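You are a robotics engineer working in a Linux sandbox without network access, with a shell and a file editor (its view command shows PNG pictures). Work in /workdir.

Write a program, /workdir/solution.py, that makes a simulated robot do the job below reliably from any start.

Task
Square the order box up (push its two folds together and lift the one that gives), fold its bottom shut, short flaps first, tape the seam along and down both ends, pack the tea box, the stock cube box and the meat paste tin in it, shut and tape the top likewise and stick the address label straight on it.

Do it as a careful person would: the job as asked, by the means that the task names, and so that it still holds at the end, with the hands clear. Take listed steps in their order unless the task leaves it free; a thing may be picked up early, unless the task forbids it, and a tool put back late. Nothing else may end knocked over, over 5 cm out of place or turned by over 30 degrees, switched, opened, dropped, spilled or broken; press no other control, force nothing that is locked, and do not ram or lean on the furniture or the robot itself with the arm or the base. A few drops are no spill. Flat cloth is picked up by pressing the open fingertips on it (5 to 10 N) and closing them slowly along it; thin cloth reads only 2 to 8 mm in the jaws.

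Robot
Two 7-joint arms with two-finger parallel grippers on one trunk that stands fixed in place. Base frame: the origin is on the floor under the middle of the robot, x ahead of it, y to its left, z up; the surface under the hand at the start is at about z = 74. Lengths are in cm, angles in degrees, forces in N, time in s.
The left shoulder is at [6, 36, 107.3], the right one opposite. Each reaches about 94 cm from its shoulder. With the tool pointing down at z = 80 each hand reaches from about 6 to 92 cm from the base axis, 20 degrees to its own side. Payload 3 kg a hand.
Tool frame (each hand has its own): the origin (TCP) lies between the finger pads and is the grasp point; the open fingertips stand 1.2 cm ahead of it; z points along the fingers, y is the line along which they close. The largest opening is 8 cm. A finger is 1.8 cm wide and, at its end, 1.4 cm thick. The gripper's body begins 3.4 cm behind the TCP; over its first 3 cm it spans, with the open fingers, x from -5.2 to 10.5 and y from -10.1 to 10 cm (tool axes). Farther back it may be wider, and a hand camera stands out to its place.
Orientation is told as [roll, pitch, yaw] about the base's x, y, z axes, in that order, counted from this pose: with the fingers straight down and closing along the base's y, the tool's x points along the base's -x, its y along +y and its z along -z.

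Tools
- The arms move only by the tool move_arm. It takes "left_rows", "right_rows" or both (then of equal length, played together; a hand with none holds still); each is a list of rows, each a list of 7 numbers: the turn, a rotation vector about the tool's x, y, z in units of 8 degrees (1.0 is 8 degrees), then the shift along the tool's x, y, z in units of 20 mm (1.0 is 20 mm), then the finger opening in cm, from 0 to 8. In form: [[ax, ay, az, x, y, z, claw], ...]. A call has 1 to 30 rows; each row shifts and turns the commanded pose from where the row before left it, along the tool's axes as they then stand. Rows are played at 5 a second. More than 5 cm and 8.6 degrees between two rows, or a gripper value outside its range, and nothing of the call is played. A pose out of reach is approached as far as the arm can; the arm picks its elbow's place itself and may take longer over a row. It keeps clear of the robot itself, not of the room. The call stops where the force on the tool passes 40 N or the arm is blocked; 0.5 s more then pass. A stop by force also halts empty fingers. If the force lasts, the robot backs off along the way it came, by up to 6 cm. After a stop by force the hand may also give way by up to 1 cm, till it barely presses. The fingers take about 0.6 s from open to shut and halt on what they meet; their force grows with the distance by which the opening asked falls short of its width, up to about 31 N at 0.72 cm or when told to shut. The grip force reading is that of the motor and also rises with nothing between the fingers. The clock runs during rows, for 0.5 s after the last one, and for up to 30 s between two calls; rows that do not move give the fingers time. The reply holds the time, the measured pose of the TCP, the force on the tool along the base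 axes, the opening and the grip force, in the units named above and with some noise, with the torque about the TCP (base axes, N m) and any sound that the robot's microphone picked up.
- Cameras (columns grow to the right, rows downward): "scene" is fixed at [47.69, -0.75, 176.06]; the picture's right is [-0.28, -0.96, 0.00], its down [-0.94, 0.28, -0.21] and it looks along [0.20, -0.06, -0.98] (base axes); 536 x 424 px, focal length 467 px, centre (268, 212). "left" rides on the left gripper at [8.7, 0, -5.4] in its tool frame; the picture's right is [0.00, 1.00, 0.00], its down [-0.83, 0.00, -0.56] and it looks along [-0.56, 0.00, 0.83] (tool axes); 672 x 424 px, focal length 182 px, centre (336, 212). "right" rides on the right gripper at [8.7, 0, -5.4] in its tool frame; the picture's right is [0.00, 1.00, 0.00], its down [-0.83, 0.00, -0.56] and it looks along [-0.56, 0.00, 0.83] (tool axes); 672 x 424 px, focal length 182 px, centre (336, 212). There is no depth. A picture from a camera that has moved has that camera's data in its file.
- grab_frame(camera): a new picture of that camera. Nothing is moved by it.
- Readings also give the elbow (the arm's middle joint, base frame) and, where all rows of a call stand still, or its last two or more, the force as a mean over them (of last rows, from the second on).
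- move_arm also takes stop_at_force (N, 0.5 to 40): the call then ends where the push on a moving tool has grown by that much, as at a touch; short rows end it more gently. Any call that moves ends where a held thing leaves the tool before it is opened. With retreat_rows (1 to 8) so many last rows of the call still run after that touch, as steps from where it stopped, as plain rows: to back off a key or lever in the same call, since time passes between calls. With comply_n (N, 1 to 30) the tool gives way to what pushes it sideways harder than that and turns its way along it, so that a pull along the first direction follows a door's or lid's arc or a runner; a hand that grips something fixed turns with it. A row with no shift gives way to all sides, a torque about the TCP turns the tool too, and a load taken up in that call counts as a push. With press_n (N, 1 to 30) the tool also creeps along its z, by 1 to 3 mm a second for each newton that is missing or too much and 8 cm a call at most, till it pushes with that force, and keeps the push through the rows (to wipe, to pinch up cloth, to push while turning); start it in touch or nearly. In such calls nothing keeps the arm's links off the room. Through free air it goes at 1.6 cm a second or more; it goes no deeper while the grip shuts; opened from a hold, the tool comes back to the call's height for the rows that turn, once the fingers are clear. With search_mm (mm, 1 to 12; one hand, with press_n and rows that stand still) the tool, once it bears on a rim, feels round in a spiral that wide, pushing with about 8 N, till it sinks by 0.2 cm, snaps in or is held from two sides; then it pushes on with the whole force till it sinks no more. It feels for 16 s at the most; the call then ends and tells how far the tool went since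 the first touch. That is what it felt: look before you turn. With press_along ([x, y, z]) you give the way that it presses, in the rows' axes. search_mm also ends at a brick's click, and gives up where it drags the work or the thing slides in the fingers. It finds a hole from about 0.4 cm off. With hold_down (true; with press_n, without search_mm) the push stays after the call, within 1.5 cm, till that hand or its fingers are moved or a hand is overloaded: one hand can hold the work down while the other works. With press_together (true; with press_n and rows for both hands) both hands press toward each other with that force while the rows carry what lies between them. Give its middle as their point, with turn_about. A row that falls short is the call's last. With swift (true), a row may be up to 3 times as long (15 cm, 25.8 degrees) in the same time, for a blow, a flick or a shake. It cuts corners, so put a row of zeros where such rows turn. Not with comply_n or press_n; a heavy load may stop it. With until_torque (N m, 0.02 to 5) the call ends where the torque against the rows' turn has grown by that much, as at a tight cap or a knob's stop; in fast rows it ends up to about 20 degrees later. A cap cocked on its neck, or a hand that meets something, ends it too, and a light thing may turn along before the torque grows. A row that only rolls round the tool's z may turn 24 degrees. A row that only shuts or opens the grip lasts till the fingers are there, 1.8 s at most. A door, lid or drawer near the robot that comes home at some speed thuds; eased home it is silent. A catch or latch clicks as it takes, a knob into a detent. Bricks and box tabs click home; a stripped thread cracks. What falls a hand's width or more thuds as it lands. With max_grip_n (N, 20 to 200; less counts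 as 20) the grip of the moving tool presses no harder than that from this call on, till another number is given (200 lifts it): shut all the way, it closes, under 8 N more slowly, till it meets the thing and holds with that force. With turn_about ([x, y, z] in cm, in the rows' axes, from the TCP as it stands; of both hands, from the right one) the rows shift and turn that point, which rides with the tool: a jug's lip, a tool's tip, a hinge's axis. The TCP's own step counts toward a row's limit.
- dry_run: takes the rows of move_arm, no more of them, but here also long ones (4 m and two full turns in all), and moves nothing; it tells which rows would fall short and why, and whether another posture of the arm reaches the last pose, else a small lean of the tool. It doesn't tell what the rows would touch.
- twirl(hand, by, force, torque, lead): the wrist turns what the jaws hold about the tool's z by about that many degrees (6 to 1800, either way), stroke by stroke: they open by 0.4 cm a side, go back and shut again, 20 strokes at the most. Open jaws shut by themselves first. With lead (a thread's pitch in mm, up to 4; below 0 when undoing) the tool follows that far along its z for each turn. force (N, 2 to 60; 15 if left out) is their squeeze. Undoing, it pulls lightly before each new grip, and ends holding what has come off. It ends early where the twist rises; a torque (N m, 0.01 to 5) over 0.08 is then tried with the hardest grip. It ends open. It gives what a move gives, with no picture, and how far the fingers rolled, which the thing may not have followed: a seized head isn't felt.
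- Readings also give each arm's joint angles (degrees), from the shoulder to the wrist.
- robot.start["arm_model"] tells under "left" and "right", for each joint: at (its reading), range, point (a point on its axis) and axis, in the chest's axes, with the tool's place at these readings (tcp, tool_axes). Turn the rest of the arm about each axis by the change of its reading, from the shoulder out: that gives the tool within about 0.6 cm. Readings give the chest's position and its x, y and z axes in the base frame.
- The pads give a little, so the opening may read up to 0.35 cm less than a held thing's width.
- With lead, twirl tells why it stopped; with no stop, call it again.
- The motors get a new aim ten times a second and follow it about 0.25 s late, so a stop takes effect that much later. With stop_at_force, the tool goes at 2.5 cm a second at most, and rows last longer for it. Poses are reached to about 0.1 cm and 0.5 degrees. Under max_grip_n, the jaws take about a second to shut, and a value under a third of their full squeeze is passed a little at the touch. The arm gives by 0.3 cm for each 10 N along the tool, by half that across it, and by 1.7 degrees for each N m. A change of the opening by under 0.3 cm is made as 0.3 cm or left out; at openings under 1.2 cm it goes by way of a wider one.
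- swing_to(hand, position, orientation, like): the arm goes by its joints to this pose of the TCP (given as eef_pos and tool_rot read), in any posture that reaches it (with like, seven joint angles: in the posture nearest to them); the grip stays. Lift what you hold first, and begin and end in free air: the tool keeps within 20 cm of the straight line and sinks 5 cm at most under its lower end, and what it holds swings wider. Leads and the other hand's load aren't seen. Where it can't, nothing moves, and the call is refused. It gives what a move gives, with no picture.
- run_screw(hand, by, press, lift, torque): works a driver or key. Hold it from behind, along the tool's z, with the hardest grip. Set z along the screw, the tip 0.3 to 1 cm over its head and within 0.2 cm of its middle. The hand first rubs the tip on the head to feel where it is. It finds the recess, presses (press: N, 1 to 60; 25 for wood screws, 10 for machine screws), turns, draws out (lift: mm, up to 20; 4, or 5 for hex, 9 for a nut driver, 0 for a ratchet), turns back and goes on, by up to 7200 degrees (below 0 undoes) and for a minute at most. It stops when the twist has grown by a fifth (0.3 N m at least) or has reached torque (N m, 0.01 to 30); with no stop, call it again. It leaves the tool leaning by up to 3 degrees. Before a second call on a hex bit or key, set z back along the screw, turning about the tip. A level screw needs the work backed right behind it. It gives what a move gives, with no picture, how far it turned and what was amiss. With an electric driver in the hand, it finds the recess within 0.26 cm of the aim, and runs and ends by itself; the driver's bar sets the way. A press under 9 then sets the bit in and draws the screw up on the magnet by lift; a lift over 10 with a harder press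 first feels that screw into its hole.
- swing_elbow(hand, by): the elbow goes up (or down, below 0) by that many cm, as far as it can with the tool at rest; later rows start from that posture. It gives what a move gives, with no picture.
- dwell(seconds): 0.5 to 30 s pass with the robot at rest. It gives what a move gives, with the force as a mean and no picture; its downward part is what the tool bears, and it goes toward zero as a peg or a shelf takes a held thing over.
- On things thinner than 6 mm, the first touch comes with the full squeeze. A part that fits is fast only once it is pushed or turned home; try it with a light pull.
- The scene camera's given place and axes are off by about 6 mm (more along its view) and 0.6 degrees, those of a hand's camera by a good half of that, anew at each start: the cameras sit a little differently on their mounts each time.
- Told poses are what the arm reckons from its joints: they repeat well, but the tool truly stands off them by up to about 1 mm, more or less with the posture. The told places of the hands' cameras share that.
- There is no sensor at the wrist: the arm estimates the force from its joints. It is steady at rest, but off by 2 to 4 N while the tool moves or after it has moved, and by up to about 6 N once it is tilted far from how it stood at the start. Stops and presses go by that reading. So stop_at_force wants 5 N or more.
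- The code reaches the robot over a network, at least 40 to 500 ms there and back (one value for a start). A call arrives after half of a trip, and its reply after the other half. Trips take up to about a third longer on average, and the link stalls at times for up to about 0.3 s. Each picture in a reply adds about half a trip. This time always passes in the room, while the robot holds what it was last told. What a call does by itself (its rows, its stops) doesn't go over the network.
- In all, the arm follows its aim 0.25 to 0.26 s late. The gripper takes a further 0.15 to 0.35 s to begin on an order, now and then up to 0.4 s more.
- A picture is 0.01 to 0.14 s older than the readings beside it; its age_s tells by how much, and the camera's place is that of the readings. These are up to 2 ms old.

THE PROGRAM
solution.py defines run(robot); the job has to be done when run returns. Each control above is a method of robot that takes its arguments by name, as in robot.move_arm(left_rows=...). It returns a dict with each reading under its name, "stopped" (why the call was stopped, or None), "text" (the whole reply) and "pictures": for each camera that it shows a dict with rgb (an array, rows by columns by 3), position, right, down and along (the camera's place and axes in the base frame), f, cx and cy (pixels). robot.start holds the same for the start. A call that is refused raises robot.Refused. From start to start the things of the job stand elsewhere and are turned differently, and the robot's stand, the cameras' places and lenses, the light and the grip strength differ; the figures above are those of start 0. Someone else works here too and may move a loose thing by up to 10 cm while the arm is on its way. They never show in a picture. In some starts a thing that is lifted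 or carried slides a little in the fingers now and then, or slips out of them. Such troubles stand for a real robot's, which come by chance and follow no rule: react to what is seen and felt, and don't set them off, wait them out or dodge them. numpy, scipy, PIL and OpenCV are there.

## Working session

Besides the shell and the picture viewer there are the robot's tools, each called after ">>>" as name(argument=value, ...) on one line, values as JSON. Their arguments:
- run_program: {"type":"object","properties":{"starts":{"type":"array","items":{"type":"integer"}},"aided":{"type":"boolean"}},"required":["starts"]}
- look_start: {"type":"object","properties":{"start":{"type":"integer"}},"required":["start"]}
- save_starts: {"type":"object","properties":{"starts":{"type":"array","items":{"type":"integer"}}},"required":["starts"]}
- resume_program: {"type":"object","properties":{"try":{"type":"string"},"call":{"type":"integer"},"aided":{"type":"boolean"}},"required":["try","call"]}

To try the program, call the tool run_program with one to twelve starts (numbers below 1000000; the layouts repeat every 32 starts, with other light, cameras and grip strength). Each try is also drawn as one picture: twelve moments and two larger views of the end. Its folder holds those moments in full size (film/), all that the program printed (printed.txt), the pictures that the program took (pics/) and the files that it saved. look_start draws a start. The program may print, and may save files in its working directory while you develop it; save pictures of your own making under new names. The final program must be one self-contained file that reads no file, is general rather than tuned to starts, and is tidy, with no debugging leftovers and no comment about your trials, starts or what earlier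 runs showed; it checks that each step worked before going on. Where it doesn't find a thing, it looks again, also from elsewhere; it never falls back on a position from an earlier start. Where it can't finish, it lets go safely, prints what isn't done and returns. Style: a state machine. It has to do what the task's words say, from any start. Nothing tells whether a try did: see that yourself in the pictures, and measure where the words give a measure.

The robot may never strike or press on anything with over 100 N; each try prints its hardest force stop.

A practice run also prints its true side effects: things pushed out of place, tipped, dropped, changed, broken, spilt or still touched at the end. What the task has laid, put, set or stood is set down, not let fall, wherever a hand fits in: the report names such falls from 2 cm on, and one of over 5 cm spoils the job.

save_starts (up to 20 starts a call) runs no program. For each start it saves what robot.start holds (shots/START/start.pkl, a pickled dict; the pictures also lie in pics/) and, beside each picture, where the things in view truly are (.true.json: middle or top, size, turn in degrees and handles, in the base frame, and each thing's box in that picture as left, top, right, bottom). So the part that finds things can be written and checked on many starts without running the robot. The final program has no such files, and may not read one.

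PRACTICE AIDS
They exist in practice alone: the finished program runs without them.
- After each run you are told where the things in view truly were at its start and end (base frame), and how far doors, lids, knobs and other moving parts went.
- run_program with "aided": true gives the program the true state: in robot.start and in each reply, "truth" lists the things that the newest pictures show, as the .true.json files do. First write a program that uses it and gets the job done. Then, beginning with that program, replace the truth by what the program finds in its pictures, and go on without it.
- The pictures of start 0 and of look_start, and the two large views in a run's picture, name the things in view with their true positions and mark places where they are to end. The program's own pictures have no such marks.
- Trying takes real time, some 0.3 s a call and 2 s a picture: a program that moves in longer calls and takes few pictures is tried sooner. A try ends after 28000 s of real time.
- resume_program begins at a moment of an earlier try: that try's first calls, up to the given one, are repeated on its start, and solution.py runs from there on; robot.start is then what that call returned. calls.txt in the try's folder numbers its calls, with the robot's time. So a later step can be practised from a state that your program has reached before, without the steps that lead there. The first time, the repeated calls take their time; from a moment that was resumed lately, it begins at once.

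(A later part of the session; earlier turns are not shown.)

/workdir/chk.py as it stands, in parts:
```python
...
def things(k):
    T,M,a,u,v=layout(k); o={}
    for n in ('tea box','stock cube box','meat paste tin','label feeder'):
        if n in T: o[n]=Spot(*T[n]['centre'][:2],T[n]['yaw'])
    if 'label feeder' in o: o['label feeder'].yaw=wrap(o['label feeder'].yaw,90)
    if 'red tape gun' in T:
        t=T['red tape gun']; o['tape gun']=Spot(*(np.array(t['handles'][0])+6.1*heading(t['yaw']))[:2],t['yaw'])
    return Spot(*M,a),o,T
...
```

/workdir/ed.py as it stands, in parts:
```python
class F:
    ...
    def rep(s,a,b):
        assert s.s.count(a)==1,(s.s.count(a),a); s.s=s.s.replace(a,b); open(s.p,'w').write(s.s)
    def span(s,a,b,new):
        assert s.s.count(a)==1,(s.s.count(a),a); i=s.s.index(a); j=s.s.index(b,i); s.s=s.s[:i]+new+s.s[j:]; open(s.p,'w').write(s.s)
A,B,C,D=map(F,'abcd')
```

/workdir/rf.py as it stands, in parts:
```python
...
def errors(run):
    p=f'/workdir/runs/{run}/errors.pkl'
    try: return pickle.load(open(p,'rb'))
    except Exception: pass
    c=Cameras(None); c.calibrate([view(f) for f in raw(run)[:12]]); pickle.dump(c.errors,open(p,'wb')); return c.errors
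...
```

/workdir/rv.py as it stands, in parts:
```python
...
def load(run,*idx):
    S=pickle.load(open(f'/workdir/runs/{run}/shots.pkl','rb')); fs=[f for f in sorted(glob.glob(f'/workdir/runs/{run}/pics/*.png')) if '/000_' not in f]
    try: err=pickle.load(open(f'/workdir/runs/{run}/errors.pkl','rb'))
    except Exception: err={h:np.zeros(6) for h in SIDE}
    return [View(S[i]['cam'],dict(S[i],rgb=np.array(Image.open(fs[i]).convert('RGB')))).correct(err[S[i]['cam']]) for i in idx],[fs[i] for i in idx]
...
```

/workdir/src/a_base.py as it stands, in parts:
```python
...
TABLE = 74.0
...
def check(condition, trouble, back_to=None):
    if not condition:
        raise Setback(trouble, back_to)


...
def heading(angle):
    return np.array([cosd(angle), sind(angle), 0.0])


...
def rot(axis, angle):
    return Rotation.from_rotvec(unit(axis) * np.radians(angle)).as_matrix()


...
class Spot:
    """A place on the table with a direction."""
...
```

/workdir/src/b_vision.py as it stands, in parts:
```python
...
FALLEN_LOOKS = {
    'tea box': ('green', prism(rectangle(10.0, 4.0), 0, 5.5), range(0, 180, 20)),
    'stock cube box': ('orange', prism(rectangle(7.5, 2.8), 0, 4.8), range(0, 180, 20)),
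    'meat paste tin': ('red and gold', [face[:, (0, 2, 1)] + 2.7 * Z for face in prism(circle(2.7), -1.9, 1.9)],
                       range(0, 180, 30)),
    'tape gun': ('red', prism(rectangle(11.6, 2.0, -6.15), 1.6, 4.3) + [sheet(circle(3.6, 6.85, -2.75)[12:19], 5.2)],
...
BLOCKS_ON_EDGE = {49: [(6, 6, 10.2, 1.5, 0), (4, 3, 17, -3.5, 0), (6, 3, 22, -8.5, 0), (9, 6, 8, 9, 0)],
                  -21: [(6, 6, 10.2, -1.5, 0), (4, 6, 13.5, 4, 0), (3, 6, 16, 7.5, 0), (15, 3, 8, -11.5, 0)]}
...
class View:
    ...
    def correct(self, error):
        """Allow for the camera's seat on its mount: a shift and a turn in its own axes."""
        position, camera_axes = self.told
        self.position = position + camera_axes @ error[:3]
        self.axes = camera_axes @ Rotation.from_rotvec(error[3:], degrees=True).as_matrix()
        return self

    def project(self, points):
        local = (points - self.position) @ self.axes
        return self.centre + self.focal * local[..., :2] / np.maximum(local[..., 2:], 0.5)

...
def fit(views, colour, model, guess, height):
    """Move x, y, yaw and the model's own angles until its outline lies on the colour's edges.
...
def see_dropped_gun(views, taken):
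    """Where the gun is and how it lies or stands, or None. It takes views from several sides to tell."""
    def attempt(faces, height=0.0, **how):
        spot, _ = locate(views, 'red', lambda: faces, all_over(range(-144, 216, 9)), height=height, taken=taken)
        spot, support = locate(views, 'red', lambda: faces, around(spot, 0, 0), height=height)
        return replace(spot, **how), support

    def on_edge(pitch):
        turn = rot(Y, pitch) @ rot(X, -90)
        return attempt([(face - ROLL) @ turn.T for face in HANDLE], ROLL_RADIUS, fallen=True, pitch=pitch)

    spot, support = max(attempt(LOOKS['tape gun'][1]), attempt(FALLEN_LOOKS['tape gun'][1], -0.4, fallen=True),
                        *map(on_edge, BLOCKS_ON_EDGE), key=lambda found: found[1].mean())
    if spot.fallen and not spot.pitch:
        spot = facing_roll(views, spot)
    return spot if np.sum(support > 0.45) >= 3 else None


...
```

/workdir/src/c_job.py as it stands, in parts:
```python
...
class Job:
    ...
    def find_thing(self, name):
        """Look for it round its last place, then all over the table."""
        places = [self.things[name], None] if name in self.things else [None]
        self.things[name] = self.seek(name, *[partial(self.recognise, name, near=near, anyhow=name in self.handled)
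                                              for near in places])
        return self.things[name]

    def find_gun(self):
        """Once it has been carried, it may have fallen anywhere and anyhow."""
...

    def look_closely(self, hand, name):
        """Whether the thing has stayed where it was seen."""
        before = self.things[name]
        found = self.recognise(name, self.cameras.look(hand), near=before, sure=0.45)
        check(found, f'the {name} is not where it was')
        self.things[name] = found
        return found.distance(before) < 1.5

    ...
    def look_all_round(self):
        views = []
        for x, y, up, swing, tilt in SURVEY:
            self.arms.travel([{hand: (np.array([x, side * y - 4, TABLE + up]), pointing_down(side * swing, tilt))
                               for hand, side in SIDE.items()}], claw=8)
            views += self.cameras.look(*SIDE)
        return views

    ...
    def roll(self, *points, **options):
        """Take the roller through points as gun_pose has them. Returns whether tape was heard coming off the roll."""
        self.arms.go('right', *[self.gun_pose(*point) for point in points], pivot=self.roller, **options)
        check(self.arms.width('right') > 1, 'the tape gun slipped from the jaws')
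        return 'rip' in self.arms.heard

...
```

```bash
cd /workdir; cat src/a_base.py; cat mk.py; cat src/d_dev.py
```

```text
"""Erect, fill, tape and label the order box with two arms.

The job is a state machine (class Job). Each state looks with the hand cameras,
acts, checks the result and names the next state.

A pose is a pair (position, axes): the TCP in the base frame and a matrix whose
columns are the tool's x, y and z. Lengths are in cm, angles in degrees.
"""
from collections import Counter
from contextlib import suppress
from dataclasses import dataclass, replace
from functools import partial
from itertools import combinations, islice, product, takewhile

import cv2
import numpy as np
from numpy.lib.stride_tricks import sliding_window_view
from scipy.ndimage import map_coordinates
from scipy.optimize import least_squares
from scipy.spatial.transform import Rotation

X, Y, Z = np.eye(3)
TABLE = 74.0
SIDE = {'left': 1, 'right': -1}
SHOULDER = {hand: np.array([6.0, 36.0 * side, 107.3]) for hand, side in SIDE.items()}
TOOL_DOWN = np.diag([-1.0, 1.0, -1.0])
FINGER_WIDTH = 1.8
PLAIN_POSTURE = [0, -22, 10, 138, 0, 45, 15]

# The order box.
LENGTH, WIDTH, WALL, FLAP, BOARD = 24.0, 17.0, 10.1, 8.5, 0.35
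HALF_LENGTH, HALF_WIDTH = LENGTH / 2 + BOARD, WIDTH / 2 + BOARD
TUBE = WALL + 2 * FLAP

# The tape gun: its roller in the tool frame of the hand that holds it.
ROLLER, ROLLER_RADIUS = np.array([-17.25, -3.3, 0.0]), 1.25
HANDLE_WIDTH, HANDLE_HEIGHT = 2.2, 2.9
TAIL = 6.1  # how far down each end of the box the roller goes
PLATE_OVERHANG = 2.4  # when the gun lies on its other side, its plate covers that much more of the handle


class Setback(Exception):
    """A step has not worked. The job goes on from the state back_to, or else tries the same one again."""

    def __init__(self, trouble, back_to=None):
        super().__init__(trouble)
        self.back_to = back_to


def check(condition, trouble, back_to=None):
    if not condition:
        raise Setback(trouble, back_to)


# ---------------------------------------------------------------- geometry

def sind(angle):
    return np.sin(np.radians(angle))


def cosd(angle):
    return np.cos(np.radians(angle))


def unit(vector):
    return np.asarray(vector, float) / np.linalg.norm(vector)


def heading(angle):
    return np.array([cosd(angle), sind(angle), 0.0])


def bearing(vector):
    return np.degrees(np.arctan2(vector[1], vector[0]))


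def wrap(angle, period=360):
    return (angle + period / 2) % period - period / 2


def rot(axis, angle):
    return Rotation.from_rotvec(unit(axis) * np.radians(angle)).as_matrix()


def axes(z, x):
    """Tool axes with the fingers along z and the camera's side toward x."""
    z = unit(z)
    x = unit(x - z * (x @ z))
    return np.column_stack([x, np.cross(z, x), z])


def placing(tool_point, point, tool_axes):
    """The pose that brings a point of the tool to a point of the room."""
    return point - tool_axes @ np.asarray(tool_point, float), tool_axes


def shifted(pose, shift):
    return pose[0] + shift, pose[1]


def turn_between(start, end):
    return Rotation.from_matrix(start.T @ end).as_rotvec()


def roll_pitch_yaw(turn):
    yaw = bearing(turn[:, 0])
    rest = rot(Z, -yaw) @ turn
    return [float(angle) for angle in (-bearing(rest[1, 1:]), -bearing(rest[::2, 0]), yaw)]


@dataclass
class Spot:
    """A place on the table with a direction."""
    x: float
    y: float
    yaw: float
    fallen: bool = False  # what is there lies on another side than it should
    pitch: int = 0        # if it is the tape gun standing on its roll: how far its nose points down

    @property
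    def centre(self):
        return np.array([self.x, self.y, TABLE])

    @property
    def along(self):
        return heading(self.yaw)

    @property
    def across(self):
        return heading(self.yaw + 90)

    def point(self, along=0.0, across=0.0, up=0.0):
        return self.centre + along * self.along + across * self.across + up * Z

    def moved(self, along=0.0, across=0.0):
        return Spot(*self.point(along, across)[:2], self.yaw)

    def toward(self, other, share):
        return Spot(*np.array([1 - share, share]) @ [(spot.x, spot.y, spot.yaw) for spot in (self, other)])

    def distance(self, other):
        return np.hypot(self.x - other.x, self.y - other.y)


# ------------------------------------------------------------------ motion

class Arms:
    """Turns paths of poses into rows and keeps the latest readings."""

    def __init__(self, robot):
        self.robot = robot
        self.reading = robot.start
        self.claw = {hand: 8.0 for hand in SIDE}
        self.aim = {hand: self.pose(hand) for hand in SIDE}
        self.heard = ''

    def pose(self, hand):
        turn = Rotation.from_euler('xyz', self.reading[hand + '_tool_rot'], degrees=True)
        return np.array(self.reading[hand + '_eef_pos'], float), turn.as_matrix() @ TOOL_DOWN

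    def force(self, hand):
        return np.array(self.reading[hand + '_wrist_force'], float)

    def squeeze(self, leftward):
        """How hard the two hands push toward each other."""
        return (self.force('left') - self.force('right')) @ leftward / 2

    def width(self, hand):
        return self.reading[hand + '_width']

    def grip_force(self, hand):
        return self.reading[hand + '_grasp_force']

    def sync(self, *hands):
        for hand in hands:
            self.aim[hand] = self.pose(hand)

    def rows(self, hand, poses):
        rows, (position, tool_axes) = [], self.aim[hand]
        for next_position, next_axes in poses:
            turn = np.degrees(turn_between(tool_axes, next_axes)) / 8
            shift = tool_axes.T @ (next_position - position) / 2
            rows.append([*turn.tolist(), *shift.tolist(), float(self.claw[hand])])
            position, tool_axes = next_position, next_axes
        return rows

    def subdivide(self, path, step, turn, pivot):
        """One pose a row for each hand. The tool's point pivot goes in straight lines."""
        fine = {hand: [] for hand in path[0]}
        last = self.aim
        for poses in path:
            starts = {hand: last[hand][0] + last[hand][1] @ pivot for hand in fine}
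            shifts = {hand: poses[hand][0] + poses[hand][1] @ pivot - starts[hand] for hand in fine}
            turns = {hand: turn_between(last[hand][1], poses[hand][1]) for hand in fine}
            count = int(np.ceil(max(max(np.linalg.norm(shifts[hand]) / step,
                                        np.degrees(np.linalg.norm(turns[hand])) / turn, 0.5)
                                    for hand in fine) - 1e-6))
            for hand, k in product(fine, np.arange(1, count + 1) / count):
                tool_axes = last[hand][1] @ Rotation.from_rotvec(k * turns[hand]).as_matrix()
                fine[hand].append(placing(pivot, starts[hand] + k * shifts[hand], tool_axes))
            last = poses
        return fine

    def move(self, path, step=4.5, turn=8.0, claw=None, pivot=np.zeros(3), **options):
        """Play a list of {hand: pose}, at most step cm and turn degrees a row. False if stopped."""
        fine = self.subdivide(path, step, turn, pivot)
        if claw is not None:
            self.claw.update(dict.fromkeys(fine, claw))
        self.heard = ''
        for first in range(0, len(next(iter(fine.values()))), 30):
            part = {hand: poses[first:first + 30] for hand, poses in fine.items()}
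            rows = {hand + '_rows': self.rows(hand, poses) for hand, poses in part.items()}
            self.reading = self.robot.move_arm(**rows, **options)
            self.heard += ' '.join(line for line in self.reading['text'].splitlines() if line.startswith('heard'))
            self.aim = {**self.aim, **{hand: poses[-1] for hand, poses in part.items()}}
            short = any(np.linalg.norm(self.pose(hand)[0] - self.aim[hand][0]) > 2.0 for hand in part)
            if self.reading['stopped'] or short:
                self.sync(*part)
                return False
        return True

    def go(self, hand, *poses, **options):
        return self.move([{hand: pose} for pose in poses], **options)

    def shift(self, shifts, **options):
        return self.move([{hand: shifted(self.aim[hand], by) for hand, by in shifts.items()}], **options)

    def travel(self, path, **options):
        """A move through free air, which has to arrive."""
        self.sync(*path[0])
        check(self.move(path, **options), self.reading['stopped'] or 'an arm did not reach its place')
        if any(self.lags(hand) for hand in path[0]):
            self.sync(*path[0])
            self.move(path[-1:])

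    def lags(self, hand):
        (position, tool_axes), aim = self.pose(hand), self.aim[hand]
        return np.linalg.norm(position - aim[0]) > 0.25 or np.linalg.norm(turn_between(tool_axes, aim[1])) > 0.015

    def swing(self, hand, pose):
        """Go to a pose by the joints, into the plain posture."""
        self.reading = self.robot.swing_to(hand=hand, position=pose[0].tolist(),
                                           orientation=roll_pitch_yaw(pose[1] @ TOOL_DOWN), like=PLAIN_POSTURE)
        self.sync(hand)

    def cruise(self, path, **options):
        """A move high above the work. An arm that has wound itself up on the way swings on to the last pose."""
        self.sync(*path[0])
        self.move(path, **options)
        check(not self.reading['stopped'], self.reading['stopped'])
        for hand, pose in path[-1].items():
            if np.linalg.norm(self.pose(hand)[0] - pose[0]) > 2:
                self.swing(hand, pose)
            elif np.abs(self.reading[hand + '_joint angles'][0:5:2]).max() > 75:
                with suppress(self.robot.Refused):
                    self.swing(hand, pose)

    def raise_elbow(self, hand):
        """Stand the forearm up over the wrist, where it keeps off what is beside the hand."""
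        self.reading = self.robot.swing_elbow(hand=hand, by=20)

    def grip(self, hand, opening, **options):
        self.go(hand, self.aim[hand], self.aim[hand], claw=opening, **options)
        return self.width(hand)

    def pressing(self, hand, direction, force, unloaded):
        """The options for a move that presses that way with so much more force than unloaded."""
        return {'press_n': float(np.clip(force - unloaded @ direction, 1, 30)),
                'press_along': (self.aim[hand][1].T @ direction).tolist()}

    def bear_down(self, hand, force, unloaded):
        """From a touch, or nearly, press down with so much more force than unloaded. False if nothing bears it."""
        for _ in range(10):
            missing = force - (self.force(hand) - unloaded)[2]
            if missing < 2:
                return True
            self.shift({hand: -np.clip(missing / 40, 0.08, 0.3) * Z})
        return False
import sys,argparse,base64,glob,os
p=argparse.ArgumentParser(); p.add_argument('-r',nargs=2); p.add_argument('--stop',default=''); p.add_argument('--final',action='store_true'); p.add_argument('--see',action='store_true'); p.add_argument('--go',action='store_true'); p.add_argument('-j',action='store_true'); p.add_argument('-e')
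a=p.parse_args(); S='/workdir/src/'
vis='b_vision.py' if os.path.exists(S+'b_vision.py') else 'b_stub.py'
s=''.join(open(S+f).read() for f in ('a_base.py',vis,'c_job.py'))
if not a.final:
    R=''
    if a.r:
        d="/workdir/runs/"+a.r[0]; R=base64.b64encode(open(f'{d}/state_{a.r[1]}.pkl','rb').read()).decode(); print(d,a.r[1])
    s+=f"\nRESUME={R!r}; STOP={a.stop.split(',')!r}; TRUE={not a.see}; HALT={not a.go}; JOINTS={a.j}\n"+open(S+'d_dev.py').read()
    if a.e: s+=open(a.e).read()
open('/workdir/solution.py','w').write(s); compile(s,'solution.py','exec')

# ================= development harness =================
import pickle, json, base64, traceback, sys
def astuple(s): return (s.x,s.y,s.yaw)+((s.pitch or 1,) if s.fallen else ())
LOG=open('log.txt','w')
def log(*a): print(*a,file=LOG,flush=True)
def r1(v,n=1): return str(np.round(np.asarray(v,float),n).tolist()).replace(', ',',')
class Spy:
    def __init__(s,r,n=0):
        s.r=r; s.start=r.start; s.Refused=r.Refused; s.n=n; s.truth={}; s.npic=0; s.last=None; s.shots=[]; s.note(r.start); s.clock=r.start.get('clock',0); s.tag=''; s.held=s.start['left_wrist_force'][2]>10
    def note(s,o):
        for x in o.get('truth') or []: s.truth[x['name']]=x
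    def __getattr__(s,k):
        f=getattr(s.r,k)
        def g(**kw):
            s.n+=1; o=f(**kw); s.note(o)
            if 'left_eef_pos' in o: s.last={a:b for a,b in o.items() if a.endswith(('eef_pos','tool_rot','width'))}
            s.clock=o.get('clock',s.clock)
            if k=='move_arm':
                t=f"{s.n} t{s.clock:.0f}"
                for h in SIDE:
                    if h+'_rows' in kw: t+=f" {h[0]}{r1(np.array(o[h+'_eef_pos'])-[0,0,74])} F{np.round(o[h+'_wrist_force']).astype(int).tolist()} w{o[h+'_width']:.2f}{' g%.0f'%o[h+'_grasp_force'] if o[h+'_grasp_force']>8 else ''}{r1(o[h+'_tool_rot']) if JOINTS else ''}".replace(', ',',')+(f" q{np.round(o[h+'_joint angles']).astype(int).tolist()}".replace(', ',',') if JOINTS or o['stopped'] and 'changed by' not in o['stopped'] else '')
                if 'left_rows' not in kw and s.held: t+=f" L{np.round(o['left_wrist_force']).astype(int).tolist()}".replace(', ',',')
                if 'left_rows' in kw: s.held=o['left_wrist_force'][2]>10
                ex=[l for l in o['text'].split('\n') if not l.startswith(('left','right','chest','clock','stop'))]
                st=o['stopped'] or ''
                log(t,'TOUCH' if 'changed by as much' in st else st[:200],' | '.join(ex)[:200])
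            elif k=='grab_frame':
                p=o['pictures'][kw['camera']]; s.npic+=1
                s.shots.append(dict(n=s.n,cam=kw['camera'],tag=s.tag,truth=o.get('truth'),known=dict(s.truth),last=s.last,**{a:np.array(p[a]) for a in ('position','right','down','along','f','cx','cy')}))
                pickle.dump(s.shots,open('shots.pkl','wb'))
            elif k in('swing_to','swing_elbow'): log(s.n,'swing',kw['hand'],np.round(o[kw['hand']+'_joint angles']).astype(int).tolist())
            elif k=='dry_run': log(s.n,'dry',o['text'][:150])
            return o
        return g
    def state(s):
        o=''
        for n,t in sorted(s.truth.items()):
            if 'now' in t and abs(t['now'])>1.5 and n not in('order box back wall','order box right wall'): o+=''.join(w[0] for w in n.split()[2:])+f"{t['now']:.0f} "
        t=s.truth.get('order box')
        return o+str(t and (t['centre'],t['yaw'],t['tilt']))
def true_box(T,shape,near):
    t=T['order box']; c=np.array(t['centre'])
    if shape=='flat':
        a=t['yaw']+90; return Spot(*(c-8.5*heading(a+90))[:2],a)
    if shape=='lying':
        a=t['yaw']+90; return Spot(*(c-8.85*cosd(T['order box left wall']['now'])*heading(a+90))[:2],a)
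    l,r,k=[np.array(T[f'order box {n} wall']['centre']) for n in ('left','right','back')]
    a=near.yaw+wrap(bearing(l-r)-near.yaw,180)
    return Spot(*((l+r)/2)[:2],a)
def true_thing(T,name):
    if name=='tape gun':
        t=T['red tape gun']; return Spot(*(np.array(t['handles'][0])+6.1*heading(t['yaw']))[:2],t['yaw'])
    if name=='label':
        t=T['address label']; return Spot(*t['centre'][:2],t['yaw']+90)
    t=T[name]; return Spot(*t['centre'][:2],t['yaw'])
# truth checks
SPY=None; SUP=[]
def _err(v,t,per=360):
    d=v.centre-t.centre; return r1([d@t.along,d@t.across,wrap(v.yaw-t.yaw,per)])
_locate=locate
def locate(*a,**k):
    o=_locate(*a,**k); SUP.append(r1(o[1],2)); return o
def _sup():
    o=''.join(SUP); SUP.clear(); return o
def _tag(views,t):
    for s in SPY.shots[-len(views):]: s['tag']=s['tag'] or t
    pickle.dump(SPY.shots,open('shots.pkl','wb'))
_see_box,_see_thing,_see_label,_see_tape=see_box,see_thing,see_label,see_tape
THINGS=[]
def see_box(views,shapes,yaw,deck):
    if THINGS: log('   things',' '.join(THINGS)); THINGS.clear()
    o=_see_box(views,shapes,yaw,deck); _tag(views,f'box:{shapes[0]}:{int(deck<15)}'); e=''
    try: e='err'+_err(o[1],true_box(SPY.truth,o[0],o[1]),180)+' '+SPY.state()
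    except Exception: pass
    log(f'   BOX p{SPY.npic-len(views)}',shapes[0],'->',o and (o[0]+r1(astuple(o[1]))),_sup(),e); return o
def see_thing(views,name,taken,near=None,sure=0.68,anyhow=False):
    o=_see_thing(views,name,taken,near,sure,anyhow); e=''
    try: e='err'+_err(o,true_thing(SPY.truth,name),1 if 'tin' in name else 180)
    except Exception: pass
    if near and sure==0.68 and sys._getframe(2).f_code.co_name=='see': THINGS.append(f"{name.split()[0]}{_sup()}{e if o else '-'}"+(f' MOVED {o.distance(near):.1f}' if o and o.distance(near)>1.5 else '')); return o
    _tag(views,'thing:'+name)
    t=SPY.truth.get({'tape gun':'red tape gun'}.get(name,name))
    log(f'   THING p{SPY.npic-len(views)}',name,o and r1(astuple(o)),_sup(),e,t and (t['centre'],t['yaw'],t['tilt'])); return o
def see_label(views,near,height):
    o=_see_label(views,near,height); e=''; _tag(views,'label')
    try: e='err'+_err(o,true_thing(SPY.truth,'label'),180)
    except Exception: pass
    t=SPY.truth.get('address label')
    log(f'   LABEL p{SPY.npic-len(views)}',o and r1(astuple(o)),_sup(),e,t and (t['centre'],t['yaw'],t['tilt'])); return o
def see_tape(views,box,deck):
    o=_see_tape(views,box,deck); _tag(views,'tape'); log(f'   TAPE p{SPY.npic-len(views)}',o); return o or TRUE
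_see_dropped_gun=see_dropped_gun
def see_dropped_gun(views,taken):
    o=_see_dropped_gun(views,taken); t=SPY.truth.get('red tape gun'); m=[round(float(np.mean(json.loads(x))),2) for x in SUP]; SUP.clear()
    log(f'   DROPPED p{SPY.npic-len(views)}',o and r1(astuple(o)),m,t and (t['centre'],t['yaw'],t['tilt'],t['handles'])); return o
_see_in_box=see_in_box
def see_in_box(view,name,box):
    o=_see_in_box(view,name,box); _tag([view],'inbox'); t=SPY.truth.get(name); e=''
    if t: d=np.array(t['centre'])-box.centre; e=f"{r1([d@box.along,d@box.across,d[2]])} yaw {wrap(t['yaw']-box.yaw,180):.0f} tilt {t['tilt']}"
    log(f'   INBOX p{SPY.npic-1}',name,o,e); return o
_see_gun_slip=see_gun_slip
def see_gun_slip(views,pose):
    o=_see_gun_slip(views,pose); _tag(views,'slip'); t=SPY.truth.get('red tape gun'); e=''
    if t:
        c,h=[(np.array(q)-pose[0])@pose[1] for q in (t['centre'],t['handles'][0])]; d=unit((h-c)*(1,0,1)); e=f"true {r1(h*(1,0,1)-6.1*d)} {np.degrees(np.arctan2(-d[2],d[0])):.1f}"
    log(f'   SLIP p{SPY.npic-1}',o and (r1(o[0]),round(np.degrees(np.arctan2(o[1][0,2],o[1][0,0])),1)),_sup(),e); return o
def in_hand(job,hand,name,tag):
    spy=job.arms.robot
    if not spy.truth or not TRUE: return
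    job.cameras.look(hand); _tag([0],'held:'+tag); t=spy.truth.get(name); p,R=job.arms.pose(hand)
    if t: log(f'   HELD p{spy.npic-1}',tag,r1((np.array(t['centre'])-p)@R),[r1((np.array(h)-p)@R) for h in t.get('handles',[])],t['yaw'],t['tilt'])
_move=Arms.move
def move(s,path,*a,**k):
    ok=_move(s,path,*a,**k)
    if not ok and not s.reading['stopped']:
        for h in path[-1]:
            miss=np.linalg.norm(s.pose(h)[0]-path[-1][h][0])
            if miss>1:
                t=s.robot.r.dry_run(**{h+'_rows':s.rows(h,[path[-1][h]])})['text']; s.robot.n+=1
                log(f'   SHORT {h} by {miss:.1f} q',np.round(s.reading[h+'_joint angles']).astype(int).tolist(),'elbow',r1(s.reading[h+'_elbow'],0),t[:300].replace('\n',' | '))
    return ok
Arms.move=move
class DevJob(Job):
    def step(s,state):
        spy=s.arms.robot
        d={k:v for k,v in s.__dict__.items() if k not in('arms','cameras')}
        e=dict(errors=s.cameras.errors)
        blob=plain(dict(state=state,job=d,eyes=e,claw=s.arms.claw,aim=s.arms.aim,reading={k:v for k,v in s.arms.reading.items() if k not in('pictures','truth','arm_model')},truth=spy.truth,n=spy.n))
        pickle.dump(blob,open(f'state_{spy.n}.pkl','wb'))
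        log(f'== {state} call {spy.n} t{spy.clock:.0f}')
        if state in STOP and s.started: raise SystemExit
        s.started=True
        try: return super().step(state)
        except Setback as e:
            log('SETBACK',e)
            if HALT: print('SETBACK',state,e); raise SystemExit
            raise
    def hold_edge(s):
        in_hand(s,'right','red tape gun','gun mid'); super().hold_edge()
    def run_tape(s):
        super().run_tape(); in_hand(s,'right','red tape gun','gun done')
    def stow(s,name,entry,goal):
        in_hand(s,STOWAGE[name].hand,name,name); super().stow(name,entry,goal)
    def calibrate(s):
        o=super().calibrate(); pickle.dump(s.cameras.errors,open('errors.pkl','wb')); log('   CAL',s.table_edge,[r1(e,2) for e in s.cameras.errors.values()]); return o
def plain(x):
    if isinstance(x,Spot): return ('Spot',x.x,x.y,x.yaw,x.fallen,x.pitch)
    if isinstance(x,dict): return {k:plain(v) for k,v in x.items()}
    return x
def unplain(x):
    if isinstance(x,tuple) and len(x) in(4,5,6) and isinstance(x[0],str) and x[0]=='Spot': return Spot(*x[1:])
    if isinstance(x,dict): return {k:unplain(v) for k,v in x.items()}
    return x
def run(robot):
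    B=unplain(pickle.loads(base64.b64decode(RESUME))) if RESUME else None
    if B: B["job"]["bumps"]=Counter(B["job"].get("bumps",{}))
    if B: B["job"]["visits"]=Counter(B["job"].get("visits",{})); B['state']={'label':'take_label'}.get(B['state'],B['state'])
    if B: B["job"]["strips"]=Counter(B["job"].get("strips",{}))
    if B and B["job"].get("blank"): B["job"].setdefault("table_edge",B["job"]["blank"].x-19)
    if B: B["job"].setdefault("handled",{'tape gun'} if B["job"]["gun_home"] else set())
    spy=Spy(robot,B['n'] if B else 0)
    if B: spy.start=B['reading']; spy.truth={**B['truth'],**spy.truth}
    job=DevJob(spy)
    globals()['SPY']=spy
    if B:
        job.__dict__.update(B['job']); job.cameras.__dict__.update(B['eyes']); job.arms.claw=B['claw']; job.arms.aim=B['aim']
    job.started=False
    try:
        if 'experiment' in globals(): experiment(job,spy)
        else: job.run(*([B['state']] if B else []))
    except SystemExit: pass
    except Exception: print(traceback.format_exc()[-900:])
    log('END',spy.state())
```

```bash
cd /workdir; for r in 121_start26 124_start26 121_start1 122_start1 121_start14 123_start14 121_start9; do echo "#### $r"; grep "DROPPED\|THING.*tape\|SETBACK" runs/$r/log.txt | cut -c1-200 | tail -n +3 | head -14; done; diff v/src_119/c_job.py src/c_job.py | head -150
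```

```text
#### 121_start26
   THING p42 tape gun [64.1,-47.3,10.0] [1.0] err[0.1,0.1,0.0] ([66.9, -45.1, 76.9], 10.0, 0)
   THING p43 tape gun [64.0,-47.3,10.2] [0.94] err[0.0,0.1,0.2] ([66.9, -45.1, 76.9], 10.0, 0)
SETBACK own drop
   THING p44 tape gun None [0.0,0.0][0.0,0.0]  ([83.7, 7.4, 78.9], 123.0, 90)
   THING p46 tape gun None [0.0,0.0][0.0,0.0]  ([83.7, 7.4, 78.9], 123.0, 90)
   THING p48 tape gun None [0.06,0.07][0.05,0.13]  ([83.7, 7.4, 78.9], 123.0, 90)
   THING p50 tape gun None [0.44,0.25][0.51,0.45]  ([83.7, 7.4, 78.9], 123.0, 90)
   THING p52 tape gun None [0.34,0.22][0.52,0.01]  ([83.7, 7.4, 78.9], 123.0, 90)
   THING p54 tape gun None [0.44,0.0][0.53,0.47]  ([83.7, 7.4, 78.9], 123.0, 90)
SETBACK the tape gun is not to be seen
   THING p56 tape gun None [0.0,0.0][0.0,0.0]  ([83.7, 7.4, 78.9], 123.0, 90)
   THING p58 tape gun None [0.0,0.0][0.0,0.0]  ([83.7, 7.4, 78.9], 123.0, 90)
   THING p60 tape gun None [0.0,0.0][0.11,0.11]  ([83.7, 7.4, 78.9], 123.0, 90)
   THING p62 tape gun None [0.41,0.25][0.62,0.0]  ([83.7, 7.4, 78.9], 123.0, 90)
#### 124_start26
#### 121_start1
   THING p42 tape gun [81.7,-46.9,4.3] [0.99] err[0.1,0.2,0.3] ([84.7, -45.1, 76.9], 4.0, 0)
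   THING p43 tape gun [81.6,-46.8,4.2] [0.97] err[-0.1,0.2,0.2] ([84.7, -45.1, 76.9], 4.0, 0)
SETBACK own drop
   THING p44 tape gun None [0.0,0.0][0.0,0.0]  ([65.4, 14.5, 82.7], -166.0, 90)
   THING p46 tape gun None [0.0,0.0][0.0,0.0]  ([65.4, 14.5, 82.7], -166.0, 90)
   THING p48 tape gun None [0.0,0.0][0.0,0.0]  ([65.4, 14.5, 82.7], -166.0, 90)
   THING p50 tape gun None [0.0,0.58][0.56,0.58]  ([65.4, 14.5, 82.7], -166.0, 90)
   THING p52 tape gun None [0.0,0.55][0.62,0.0]  ([65.4, 14.5, 82.7], -166.0, 90)
   THING p54 tape gun None [0.0,0.55][0.43,0.35]  ([65.4, 14.5, 82.7], -166.0, 90)
SETBACK the tape gun is not to be seen
   THING p56 tape gun None [0.0,0.0][0.0,0.0]  ([65.4, 14.5, 82.7], -166.0, 90)
   THING p58 tape gun None [0.0,0.0][0.0,0.0]  ([65.4, 14.5, 82.7], -166.0, 90)
   THING p60 tape gun None [0.0,0.0][0.0,0.0]  ([65.4, 14.5, 82.7], -166.0, 90)
   THING p62 tape gun None [0.0,0.55][0.59,0.0]  ([65.4, 14.5, 82.7], -166.0, 90)
#### 122_start1
#### 121_start14
   THING p40 tape gun [67.4,-50.8,5.3] [0.96] err[0.4,0.1,0.3] ([70.0, -48.9, 76.9], 5.0, 0)
   THING p41 tape gun [67.3,-50.8,5.2] [0.92] err[0.4,0.1,0.2] ([70.0, -48.9, 76.9], 5.0, 0)
SETBACK own drop
   THING p42 tape gun None [0.0,0.0][0.0,0.09]  ([75.8, 7.8, 76.7], 161.0, 176)
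   THING p44 tape gun None [0.0,0.0][0.0,0.0]  ([75.8, 7.8, 76.7], 161.0, 176)
   THING p46 tape gun None [0.0,0.0][0.0,0.0]  ([75.8, 7.8, 76.7], 161.0, 176)
   THING p48 tape gun None [0.57,0.24][0.44,0.58]  ([75.8, 7.8, 76.7], 161.0, 176)
   THING p50 tape gun None [0.36,0.05][0.59,0.05]  ([75.8, 7.8, 76.7], 161.0, 176)
   THING p52 tape gun None [0.0,0.5][0.47,0.55]  ([75.8, 7.8, 76.7], 161.0, 176)
SETBACK the tape gun is not to be seen
   THING p54 tape gun None [0.16,0.0][0.12,0.0]  ([75.8, 7.8, 76.7], 161.0, 176)
   THING p56 tape gun None [0.0,0.0][0.0,0.0]  ([75.8, 7.8, 76.7], 161.0, 176)
   THING p58 tape gun None [0.0,0.0][0.0,0.0]  ([75.8, 7.8, 76.7], 161.0, 176)
   THING p60 tape gun None [0.5,0.22][0.59,0.5]  ([75.8, 7.8, 76.7], 161.0, 176)
#### 123_start14
#### 121_start9
   THING p40 tape gun [67.7,-41.7,-4.0] [0.98] err[0.1,-0.0,0.0] ([70.9, -40.2, 76.9], -4.0, 0)
   THING p41 tape gun [67.5,-41.6,-4.0] [0.94] err[-0.1,-0.0,-0.0] ([70.9, -40.2, 76.9], -4.0, 0)
SETBACK own drop
   THING p42 tape gun [68.3,-47.1,7.7] [0.98,0.98][0.88,0.65] err[0.1,-0.1,-0.3] ([71.2, -44.9, 76.9], 8.0, 0)
   THING p46 tape gun [68.2,-47.0,7.6] [1.0] err[0.1,-0.1,-0.4] ([71.2, -44.9, 76.9], 8.0, 0)
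   THING p47 tape gun [68.1,-47.0,7.5] [0.91] err[-0.0,-0.0,-0.5] ([71.2, -44.9, 76.9], 8.0, 0)
   THING p49 tape gun [67.9,-41.8,-3.9] [0.98,1.0][0.74,0.73] err[0.1,-0.1,0.1] ([71.1, -40.2, 76.9], -4.0, 0)
   THING p56 tape gun [67.9,-41.8,-3.9] [0.98,1.0][0.76,0.73] err[0.1,-0.1,0.1] ([71.1, -40.2, 76.9], -4.0, 0)
26c26
<     blocks = np.array(BLOCKS[name])
---
>     blocks = np.array(BLOCKS_ON_EDGE.get(spot.pitch, BLOCKS[name]))
31a32,35
> def outline_of(name, spot):
>     return np.vstack([footprint(spot.moved(*block[3:]), *block[:2]) for block in blocks_of(name, spot)])
> 
> 
129c133
<     VISITS = 10  # to one state, at one stage of the job
---
>     VISITS = 12  # to one state, at one stage of the job
206a211,214
>     def taken(self, name, spot):
>         """Whether that is the middle of another thing."""
>         return self.room(spot.point(up=1), name) < -2
> 
208,209c216
<         """Look for it anywhere but in the middle of another thing."""
<         return see_thing(views, name, lambda spot: self.room(spot.point(up=1), name) < -2, **how)
---
>         return see_thing(views, name, partial(self.taken, name), **how)
215c222
<                 self.things[name] = self.recognise(name, views, near=spot) or spot
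---
>                 self.things[name] = not spot.pitch and self.recognise(name, views, near=spot) or spot
234a242,254
>     def find_gun(self):
>         """Once it has been carried, it may have fallen anywhere and anyhow."""
>         name = 'tape gun'
>         if name not in self.handled:
>             return self.find_thing(name)
>         try:
>             gun = self.seek(name, partial(self.recognise, name, near=self.things[name], anyhow=True, sure=0.85))
>         except Setback:
>             gun = see_dropped_gun(self.look_all_round(), partial(self.taken, name))
>         check(gun, 'the tape gun is not to be seen')
>         self.things[name] = gun
>         return gun
> 
554c574
<         self.find_thing('tape gun')
---
>         self.find_gun()
561c581
<         self.find_thing('tape gun')
---
>         self.find_gun()
580c600
<         gun, home = self.find_thing('tape gun'), self.gun_home
---
>         gun, home = self.find_gun(), self.gun_home
673c693
<             if (spare_reach(hand, pose) > 1.5 + margin
---
>             if (not gun.pitch and spare_reach(hand, pose) > 1.5 + margin
677a698,710
>     def topples(self, box):
>         """The slides that lay a standing gun over, clear of the box and on the table; the one with more room first."""
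>         gun = self.things['tape gun']
> 
>         def room(side, *ignored):
>             roll = gun.point(0, side * (ROLL_RADIUS + HANDLE_HEIGHT))
>             laid = Spot(*roll[:2], gun.yaw - side * gun.pitch).moved(-ROLL[0], side * ROLL[1])
>             outline = outline_of('tape gun', replace(laid, fallen=side > 0))
>             return min(self.room_by_box(outline, 'tape gun', *ignored, box=box) + 2,
>                        roll[0] - self.table_edge - 3, 92 - roll[0])
> 
>         return [7 * side * gun.across for side in sorted((1, -1), key=room, reverse=True) if room(side, *GOODS) > 0]
> 
679c712,714
<         """Slide the gun to where a hand can take it. If the box is in the way, slide that aside first."""
---
>         """Lay the gun over, or slide it to where a hand can take it. If the box is in the way, slide that aside first."""
>         gun = self.things['tape gun']
> 
681,682c716,717
<             return (shift for shift in islice(self.drags('tape gun', partial(self.gun_hand, box), box), 4)
<                     if self.touch('tape gun', shift, box, margin))
---
>             shifts = self.topples(box) if gun.pitch else self.drags('tape gun', partial(self.gun_hand, box), box)
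>             return (shift for shift in islice(shifts, 4) if self.touch('tape gun', shift, box, margin))
692,693c727
<             if self.box_can_go(box) and (self.gun_hand(box, self.things['tape gun'], 1.5)
<                                          or next(slides(box, 1.5), None) is not None):
---
>             if self.box_can_go(box) and (self.gun_hand(box, gun, 1.5) or next(slides(box, 1.5), None) is not None):
1029c1063
<         corners = np.vstack([footprint(spot.moved(*block[3:]), *block[:2]) for block in blocks_of(name, spot)])
---
>         corners = outline_of(name, spot)
1057a1092,1093
>         if spot.pitch:
>             ways = [way for way in ways if clearance(hand_outline(hand, way[1], 1), spot, other_blocks) > 0]
1059c1095
<         if max(room(*way) for way in ways) < margin:
---
>         elif max(room(*way) for way in ways) < margin:
1079c1115
<         self.slide(hand, pose, shift, 7 if name in GOODS else 14)
---
>         self.slide(hand, pose, shift, 7 if name in GOODS or spot.pitch else 14)
```

```bash
cd /workdir; cat rv.py; cat drops.py | head -40; python drops.py 60 2>&1 | tail -50 | cut -c1-200
```

```text
import pickle,glob
from PIL import Image
for f in ('a_base','b_vision','c_job'): exec(open(f'/workdir/src/{f}.py').read())
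def load(run,*idx):
    S=pickle.load(open(f'/workdir/runs/{run}/shots.pkl','rb')); fs=[f for f in sorted(glob.glob(f'/workdir/runs/{run}/pics/*.png')) if '/000_' not in f]
    try: err=pickle.load(open(f'/workdir/runs/{run}/errors.pkl','rb'))
    except Exception: err={h:np.zeros(6) for h in SIDE}
    return [View(S[i]['cam'],dict(S[i],rgb=np.array(Image.open(fs[i]).convert('RGB')))).correct(err[S[i]['cam']]) for i in idx],[fs[i] for i in idx]
def show(fs,out='/workdir/v/a.png'):
    o=Image.new('RGB',(672*min(2,len(fs)),424*((len(fs)+1)//2)))
    for k,f in enumerate(fs): o.paste(Image.open(f),(672*(k%2),424*(k//2)))
    o.save(out)
import re,glob,sys
seen=set()
for d in sorted(glob.glob('runs/*_start*')):
    if int(d[5:8])<int(sys.argv[1]): continue
    try: L=open(d+'/log.txt').read().split('\n')
    except: continue
    for i,l in enumerate(L):
        if 'left the tool' in l and re.match(r'\d+ t',l):
            m=re.match(r'(\d+) t(\d+) ([lr])\[(.*?)\]',l)
            nx=next((x for x in L[i:] if x.startswith('   THING') or x.startswith('   LABEL')),'')
            n=re.search(r'p\d+ (.*?) (\[.*?\]|None).*?(\(\[.*\))?$',nx)
            k=(d[9:],m[4])
            if k in seen: continue
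            seen.add(k); print(d[5:],m[1],m[3],m[4],'->',n and (n[1],n[2],n[3]))
062_start0 275 l 51.6,27.0,13.0 -> None
064_start3 187 r 66.8,-25.3,25.9 -> ('stock cube box', '[67.0,-27.4,37.0]', '([67.2, -27.4, 75.4], 43.0, 0)')
067_start1 242 l 71.3,11.4,25.6 -> ('tea box', '[72.3,14.3,3.1]', '([72.1, 14.3, 76.0], -177.0, 0)')
067_start3 192 r 68.7,-34.9,25.2 -> ('stock cube box', '[67.3,-36.6,2.2]', '([67.5, -36.6, 75.4], 3.0, 0)')
067_start7 112 r 70.5,-59.5,18.3 -> ('tape gun', 'None', '([69.9, -63.4, 76.7], 52.0, 176)')
075_start42 319 r 64.1,-52.0,14.3 -> ('tape gun', '[61.4,-51.0,20.3]', '([63.9, -48.5, 76.9], 20.0, 0)')
075_start46 144 r 67.0,-50.9,12.3 -> ('stock cube box', '[79.7,-21.9,17.8]', '([80.0, -21.9, 75.4], 24.0, 0)')
075_start46 353 r 67.1,-50.8,11.5 -> ('[78.4,35.0,-7.5]', '[1.0,0.97]', '([78.6, 35.0, 81.5], -98.0, 0)')
075_start55 156 r 65.0,-65.9,16.4 -> ('stock cube box', '[73.1,-45.9,97.8]', '([73.0, -46.0, 75.4], -81.0, 0)')
075_start63 296 r 63.7,-47.4,18.2 -> ('tape gun', '[62.8,-56.5,34.4]', '([64.5, -53.2, 76.9], 35.0, 0)')
085_start50 197 r 72.5,-26.5,25.7 -> ('stock cube box', '[71.1,-28.2,-5.2]', '([71.1, -28.0, 75.4], -6.0, 0)')
085_start53 391 r 63.1,-41.2,25.9 -> ('[74.5,32.9,-0.2]', '[1.0,1.0]', '([74.5, 33.0, 81.5], -90.0, 0)')
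085_start59 303 r 74.2,-58.8,10.3 -> ('tape gun', '[74.4,-59.0,13.8]', '([76.9, -56.4, 76.9], 14.0, 0)')
088_start33 206 r 76.1,-22.9,25.4 -> ('stock cube box', '[76.9,-25.7,103.6]', '([77.3, -25.7, 75.4], -74.0, 0)')
088_start33 370 r 68.6,-40.3,24.9 -> ('tape gun', 'None', '([64.4, -39.9, 76.9], -67.0, 0)')
088_start45 118 r 69.0,-42.5,17.1 -> ('tape gun', '[66.7,-44.7,42.7,1.0]', '([69.9, -44.8, 76.7], 47.0, 176)')
088_start62 219 r 50.6,-36.5,11.2 -> ('meat paste tin', '[50.2,-38.9,-0.0]', '([50.3, -39.0, 75.9], -93.0, 0)')
088_start62 259 l 52.7,31.0,25.1 -> ('tea box', '[53.7,33.1,24.2]', '([53.7, 33.0, 76.0], 24.0, 0)')
088_start63 302 r 83.9,-27.5,11.4 -> ('meat paste tin', '[84.4,-27.0,0.0]', '([84.7, -27.0, 75.9], 82.0, 0)')
091_start64 224 r 58.6,-39.6,21.1 -> ('meat paste tin', '[59.4,-38.0,-0.0]', '([59.4, -38.1, 75.9], 176.0, 0)')
091_start64 386 r 63.8,-47.3,25.5 -> ('tape gun', 'None', '([76.9, -22.5, 76.7], 21.0, 176)')
091_start70 244 l 57.6,22.9,25.9 -> ('tea box', 'None', '([56.8, 26.3, 76.0], -43.0, 0)')
091_start78 242 r 67.9,-23.7,11.3 -> ('meat paste tin', '[68.4,-23.9,-0.0]', '([68.5, -23.9, 75.9], -114.0, 0)')
091_start79 122 r 73.8,-47.5,21.0 -> ('tape gun', '[61.7,-59.0,-21.9]', '([65.3, -58.8, 76.9], -22.0, 0)')
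091_start85 120 r 69.0,-47.4,20.6 -> ('tape gun', '[63.8,-52.3,75.2,1.0]', '([66.4, -50.7, 76.7], 78.0, 176)')
091_start85 148 l 69.1,29.3,45.7 -> ('tape gun', 'None', '([51.4, 22.0, 76.7], 35.0, 174)')
097_start105 113 r 67.6,-41.8,12.2 -> ('tape gun', '[66.4,-43.4,-2.2]', '([69.7, -41.7, 76.9], -2.0, 0)')
097_start116 117 r 81.0,-16.7,34.1 -> ('tape gun', 'None', '([91.1, -19.3, 76.9], 97.0, 0)')
097_start122 264 l 60.9,5.1,25.8 -> ('tea box', 'None', '([60.1, 8.5, 76.0], 162.0, 0)')
097_start122 384 r 63.9,-47.7,12.8 -> ('tape gun', '[62.7,-49.2,5.9]', '([65.7, -47.1, 76.9], 6.0, 0)')
100_start133 230 r 80.8,-27.6,9.8 -> ('stock cube box', '[78.6,-28.4,22.2]', '([78.9, -28.4, 75.4], 27.0, 0)')
100_start133 380 r 78.4,-47.9,11.0 -> ('tape gun', '[77.9,-48.1,-3.3]', '([81.4, -46.5, 76.9], -3.0, 0)')
100_start138 290 l 56.7,15.2,25.1 -> ('tea box', '[55.4,18.2,79.4]', '([55.4, 18.1, 76.0], -100.0, 0)')
103_start141 374 r 62.8,-39.4,25.7 -> ('tape gun', '[79.6,-32.5,-100.0,1.0]', '([76.7, -34.5, 76.7], -106.0, 176)')
103_start150 241 r 73.4,-30.5,25.3 -> ('meat paste tin', '[76.4,-38.9,0.0]', '([76.3, -38.9, 75.9], -54.0, 180)')
103_start151 120 r 64.9,-65.8,15.2 -> ('tape gun', '[63.1,-69.3,4.9]', '([66.0, -67.1, 76.9], 5.0, 0)')
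103_start151 294 l 52.5,9.1,11.6 -> ('tea box', '[52.8,9.2,148.9]', '([52.7, 9.1, 76.0], -31.0, 0)')
103_start151 317 l 52.6,9.4,11.7 -> ('tea box', '[52.9,9.3,148.5]', '([52.8, 9.2, 76.0], -31.0, 0)')
106_start152 238 r 47.2,-32.4,24.6 -> ('meat paste tin', '[48.0,-30.9,0.0]', '([48.1, -31.0, 75.9], -88.0, 0)')
106_start152 284 l 56.1,17.4,25.7 -> ('tea box', '[55.7,20.9,-20.0]', '([55.8, 20.7, 76.0], 159.0, 0)')
106_start158 247 l 55.3,32.7,11.8 -> ('tea box', '[55.9,32.5,22.3]', '([55.8, 32.4, 76.0], 22.0, 0)')
106_start159 441 l 66.5,9.7,43.5 -> ('tape gun', 'None', '([73.2, 3.1, 82.7], 72.0, 90)')
106_start176 394 r 65.1,-51.0,24.0 -> ('tape gun', 'None', '([40.5, -28.0, 99.2], -14.0, 90)')
106_start176 443 r 63.2,-50.1,24.2 -> ('tape gun', 'None', '([53.1, -49.1, 76.9], -62.0, 0)')
110_start202 18 r 61.6,-35.9,11.3 -> ('meat paste tin', '[61.6,-35.8,85.0,1.0]', '([61.4, -35.5, 76.7], -85.0, 90)')
112_start217 230 l 49.0,11.8,39.1 -> ('stock cube box', '[72.6,-34.8,-16.3]', '([72.3, -34.9, 75.4], 162.0, 0)')
112_start219 115 r 71.4,-54.0,22.6 -> ('tape gun', '[76.6,-54.9,7.1]', '([79.5, -52.6, 76.9], 7.0, 0)')
112_start223 369 r 64.3,-47.3,5.8 -> ('tape gun', '[64.0,-47.5,4.0]', '([67.0, -45.5, 76.9], 4.0, 0)')
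115_start221 111 r 74.8,-55.7,20.9 -> ('tape gun', '[80.0,-58.5,20.8]', '([82.7, -56.2, 76.9], 21.0, 0)')
121_start9 110 r 67.5,-41.7,18.2 -> ('tape gun', '[68.3,-47.1,7.7]', '([71.2, -44.9, 76.9], 8.0, 0)')
```

```bash
cd /workdir; cat > t.py <<'EOF'
from ed import *
C.span('''    def find_gun(self):''','''    def look_closely''','''    def find_gun(self):
        """Once it has been carried, it may have fallen behind the box, or stand on its roll."""
        name = 'tape gun'
        with suppress(Setback):
            return self.find_thing(name)
        gun = name in self.handled and see_dropped_gun(self.look_all_round(), partial(self.taken, name))
        check(gun, 'the tape gun is not to be seen')
        self.things[name] = gun
        return gun

''')
B.rep('''                        *map(on_edge, BLOCKS_ON_EDGE), key=lambda found: found[1].mean())''','''                        *map(on_edge, BLOCKS_ON_EDGE), key=lambda found: found[1].mean() - 0.1 * bool(found[0].pitch))''')
EOF
cat ed.py; python t.py; sed -n '/def find_gun/,/def room(/p' src/c_job.py
cat > t1.py <<'EOF'
from rv import *
import sys
from multiprocessing import Pool
def f(a):
    run,p=a
    v,_=load(run,*range(p,p+12))
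    if run.startswith('125'): err=pickle.load(open('runs/121_start26/errors.pkl','rb'))
    elif run.startswith('126'): err=pickle.load(open('runs/121_start1/errors.pkl','rb'))
    else: err=pickle.load(open('runs/121_start14/errors.pkl','rb'))
    for x in v: x.correct(err[x.hand])
    return run,p,see_dropped_gun(v,lambda s:False)
with Pool(6) as P:
    for o in P.map(f,[('127_start14',6),('127_start14',26),('127_start14',46),('127_start14',86),('125_start26',6),('125_start26',26),('125_start26',66),('125_start26',86),('126_start1',6),('126_start1',66),('126_start1',86)]): print(o)
EOF
nproc; time python t1.py
```

```text
class F:
    def __init__(s,n): s.p='/workdir/src/'+{'a':'a_base','b':'b_vision','c':'c_job','d':'d_dev'}[n]+'.py'; s.s=open(s.p).read()
    def rep(s,a,b):
        assert s.s.count(a)==1,(s.s.count(a),a); s.s=s.s.replace(a,b); open(s.p,'w').write(s.s)
    def span(s,a,b,new):
        assert s.s.count(a)==1,(s.s.count(a),a); i=s.s.index(a); j=s.s.index(b,i); s.s=s.s[:i]+new+s.s[j:]; open(s.p,'w').write(s.s)
A,B,C,D=map(F,'abcd')
    def find_gun(self):
        """Once it has been carried, it may have fallen behind the box, or stand on its roll."""
        name = 'tape gun'
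        with suppress(Setback):
            return self.find_thing(name)
        gun = name in self.handled and see_dropped_gun(self.look_all_round(), partial(self.taken, name))
        check(gun, 'the tape gun is not to be seen')
        self.things[name] = gun
        return gun

    def look_closely(self, hand, name):
        """Whether the thing has stayed where it was seen."""
        before = self.things[name]
        found = self.recognise(name, self.cameras.look(hand), near=before, sure=0.45)
        check(found, f'the {name} is not where it was')
        self.things[name] = found
        return found.distance(before) < 1.5

    def room(self, points, *ignored):
2
('127_start14', 6, Spot(x=np.float64(78.01046494791863), y=np.float64(4.990535652470031), yaw=np.float64(163.29334259441802), fallen=True, pitch=0))
('127_start14', 26, None)
('127_start14', 46, None)
('127_start14', 86, None)
('125_start26', 6, Spot(x=np.float64(81.42443803156921), y=np.float64(10.666151540052903), yaw=np.float64(124.5343803389595), fallen=True, pitch=-21))
('125_start26', 26, Spot(x=np.float64(81.38175174656918), y=np.float64(10.748381789855214), yaw=np.float64(124.3134968483493), fallen=True, pitch=-21))
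('125_start26', 66, Spot(x=np.float64(77.06723569405683), y=np.float64(-2.163516636343691), yaw=np.float64(157.07899100559376), fallen=True, pitch=0))
('125_start26', 86, Spot(x=np.float64(73.57113363254359), y=np.float64(6.841689867531969), yaw=np.float64(151.91961652941646), fallen=True, pitch=0))
('126_start1', 6, Spot(x=np.float64(63.99208387105958), y=np.float64(13.971437754029354), yaw=np.float64(-164.1710955465513), fallen=True, pitch=49))
('126_start1', 66, Spot(x=np.float64(65.56895733067886), y=np.float64(7.906657084547401), yaw=np.float64(211.24527912708044), fallen=True, pitch=49))
('126_start1', 86, None)
real	2m52.021s
user	5m25.916s
sys	0m14.354s
```

```bash
cd /workdir; cat > t1.py <<'EOF'
from rv import *
err=pickle.load(open('runs/121_start14/errors.pkl','rb'))
v,fs=load('127_start14',*range(46,58))
for x in v: x.correct(err[x.hand])
faces=FALLEN_LOOKS['tape gun'][1]
true=Spot(*(np.array([74.9,5.3,0])+6.1*heading(130))[:2],130)
for h in (0,-0.4):
  val,sup=fit(v,'red',lambda:faces,[true.x,true.y,130],h); print(h,val,np.round(sup,2))
ims=[]
for x,f in zip(v,fs):
    if x.hand!='left': continue
    im=np.array(Image.open(f).convert('RGB')); S=4
    c=x.project(np.array([70,12,77.])); x0,y0=int(np.clip(c[0]-55,0,560)),int(np.clip(c[1]-45,0,330))
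    cr=cv2.resize(im[y0:y0+90,x0:x0+110],None,fx=S,fy=S,interpolation=cv2.INTER_CUBIC)
    for fc in faces:
        p=x.project(fc@rot(Z,val[2]).T+(val[0],val[1],TABLE-0.4)); cv2.polylines(cr,[np.int32((p-(x0,y0)+0.5)*S)],True,(0,255,255),1)
    ims.append(cr)
Image.fromarray(np.vstack([np.hstack(ims[:3]),np.hstack(ims[3:])])).save('v/a.png')
EOF
python t1.py
```

```text
0 [ 71.25227514   9.77455245 129.60435963] [0.2  0.   0.56 0.   0.63 0.   0.4  0.39 0.56 0.   0.46 0.  ]
-0.4 [ 70.63891997  10.33759501 130.37137637] [0.28 0.   0.59 0.   0.64 0.   0.57 0.42 0.58 0.   0.35 0.  ]
```

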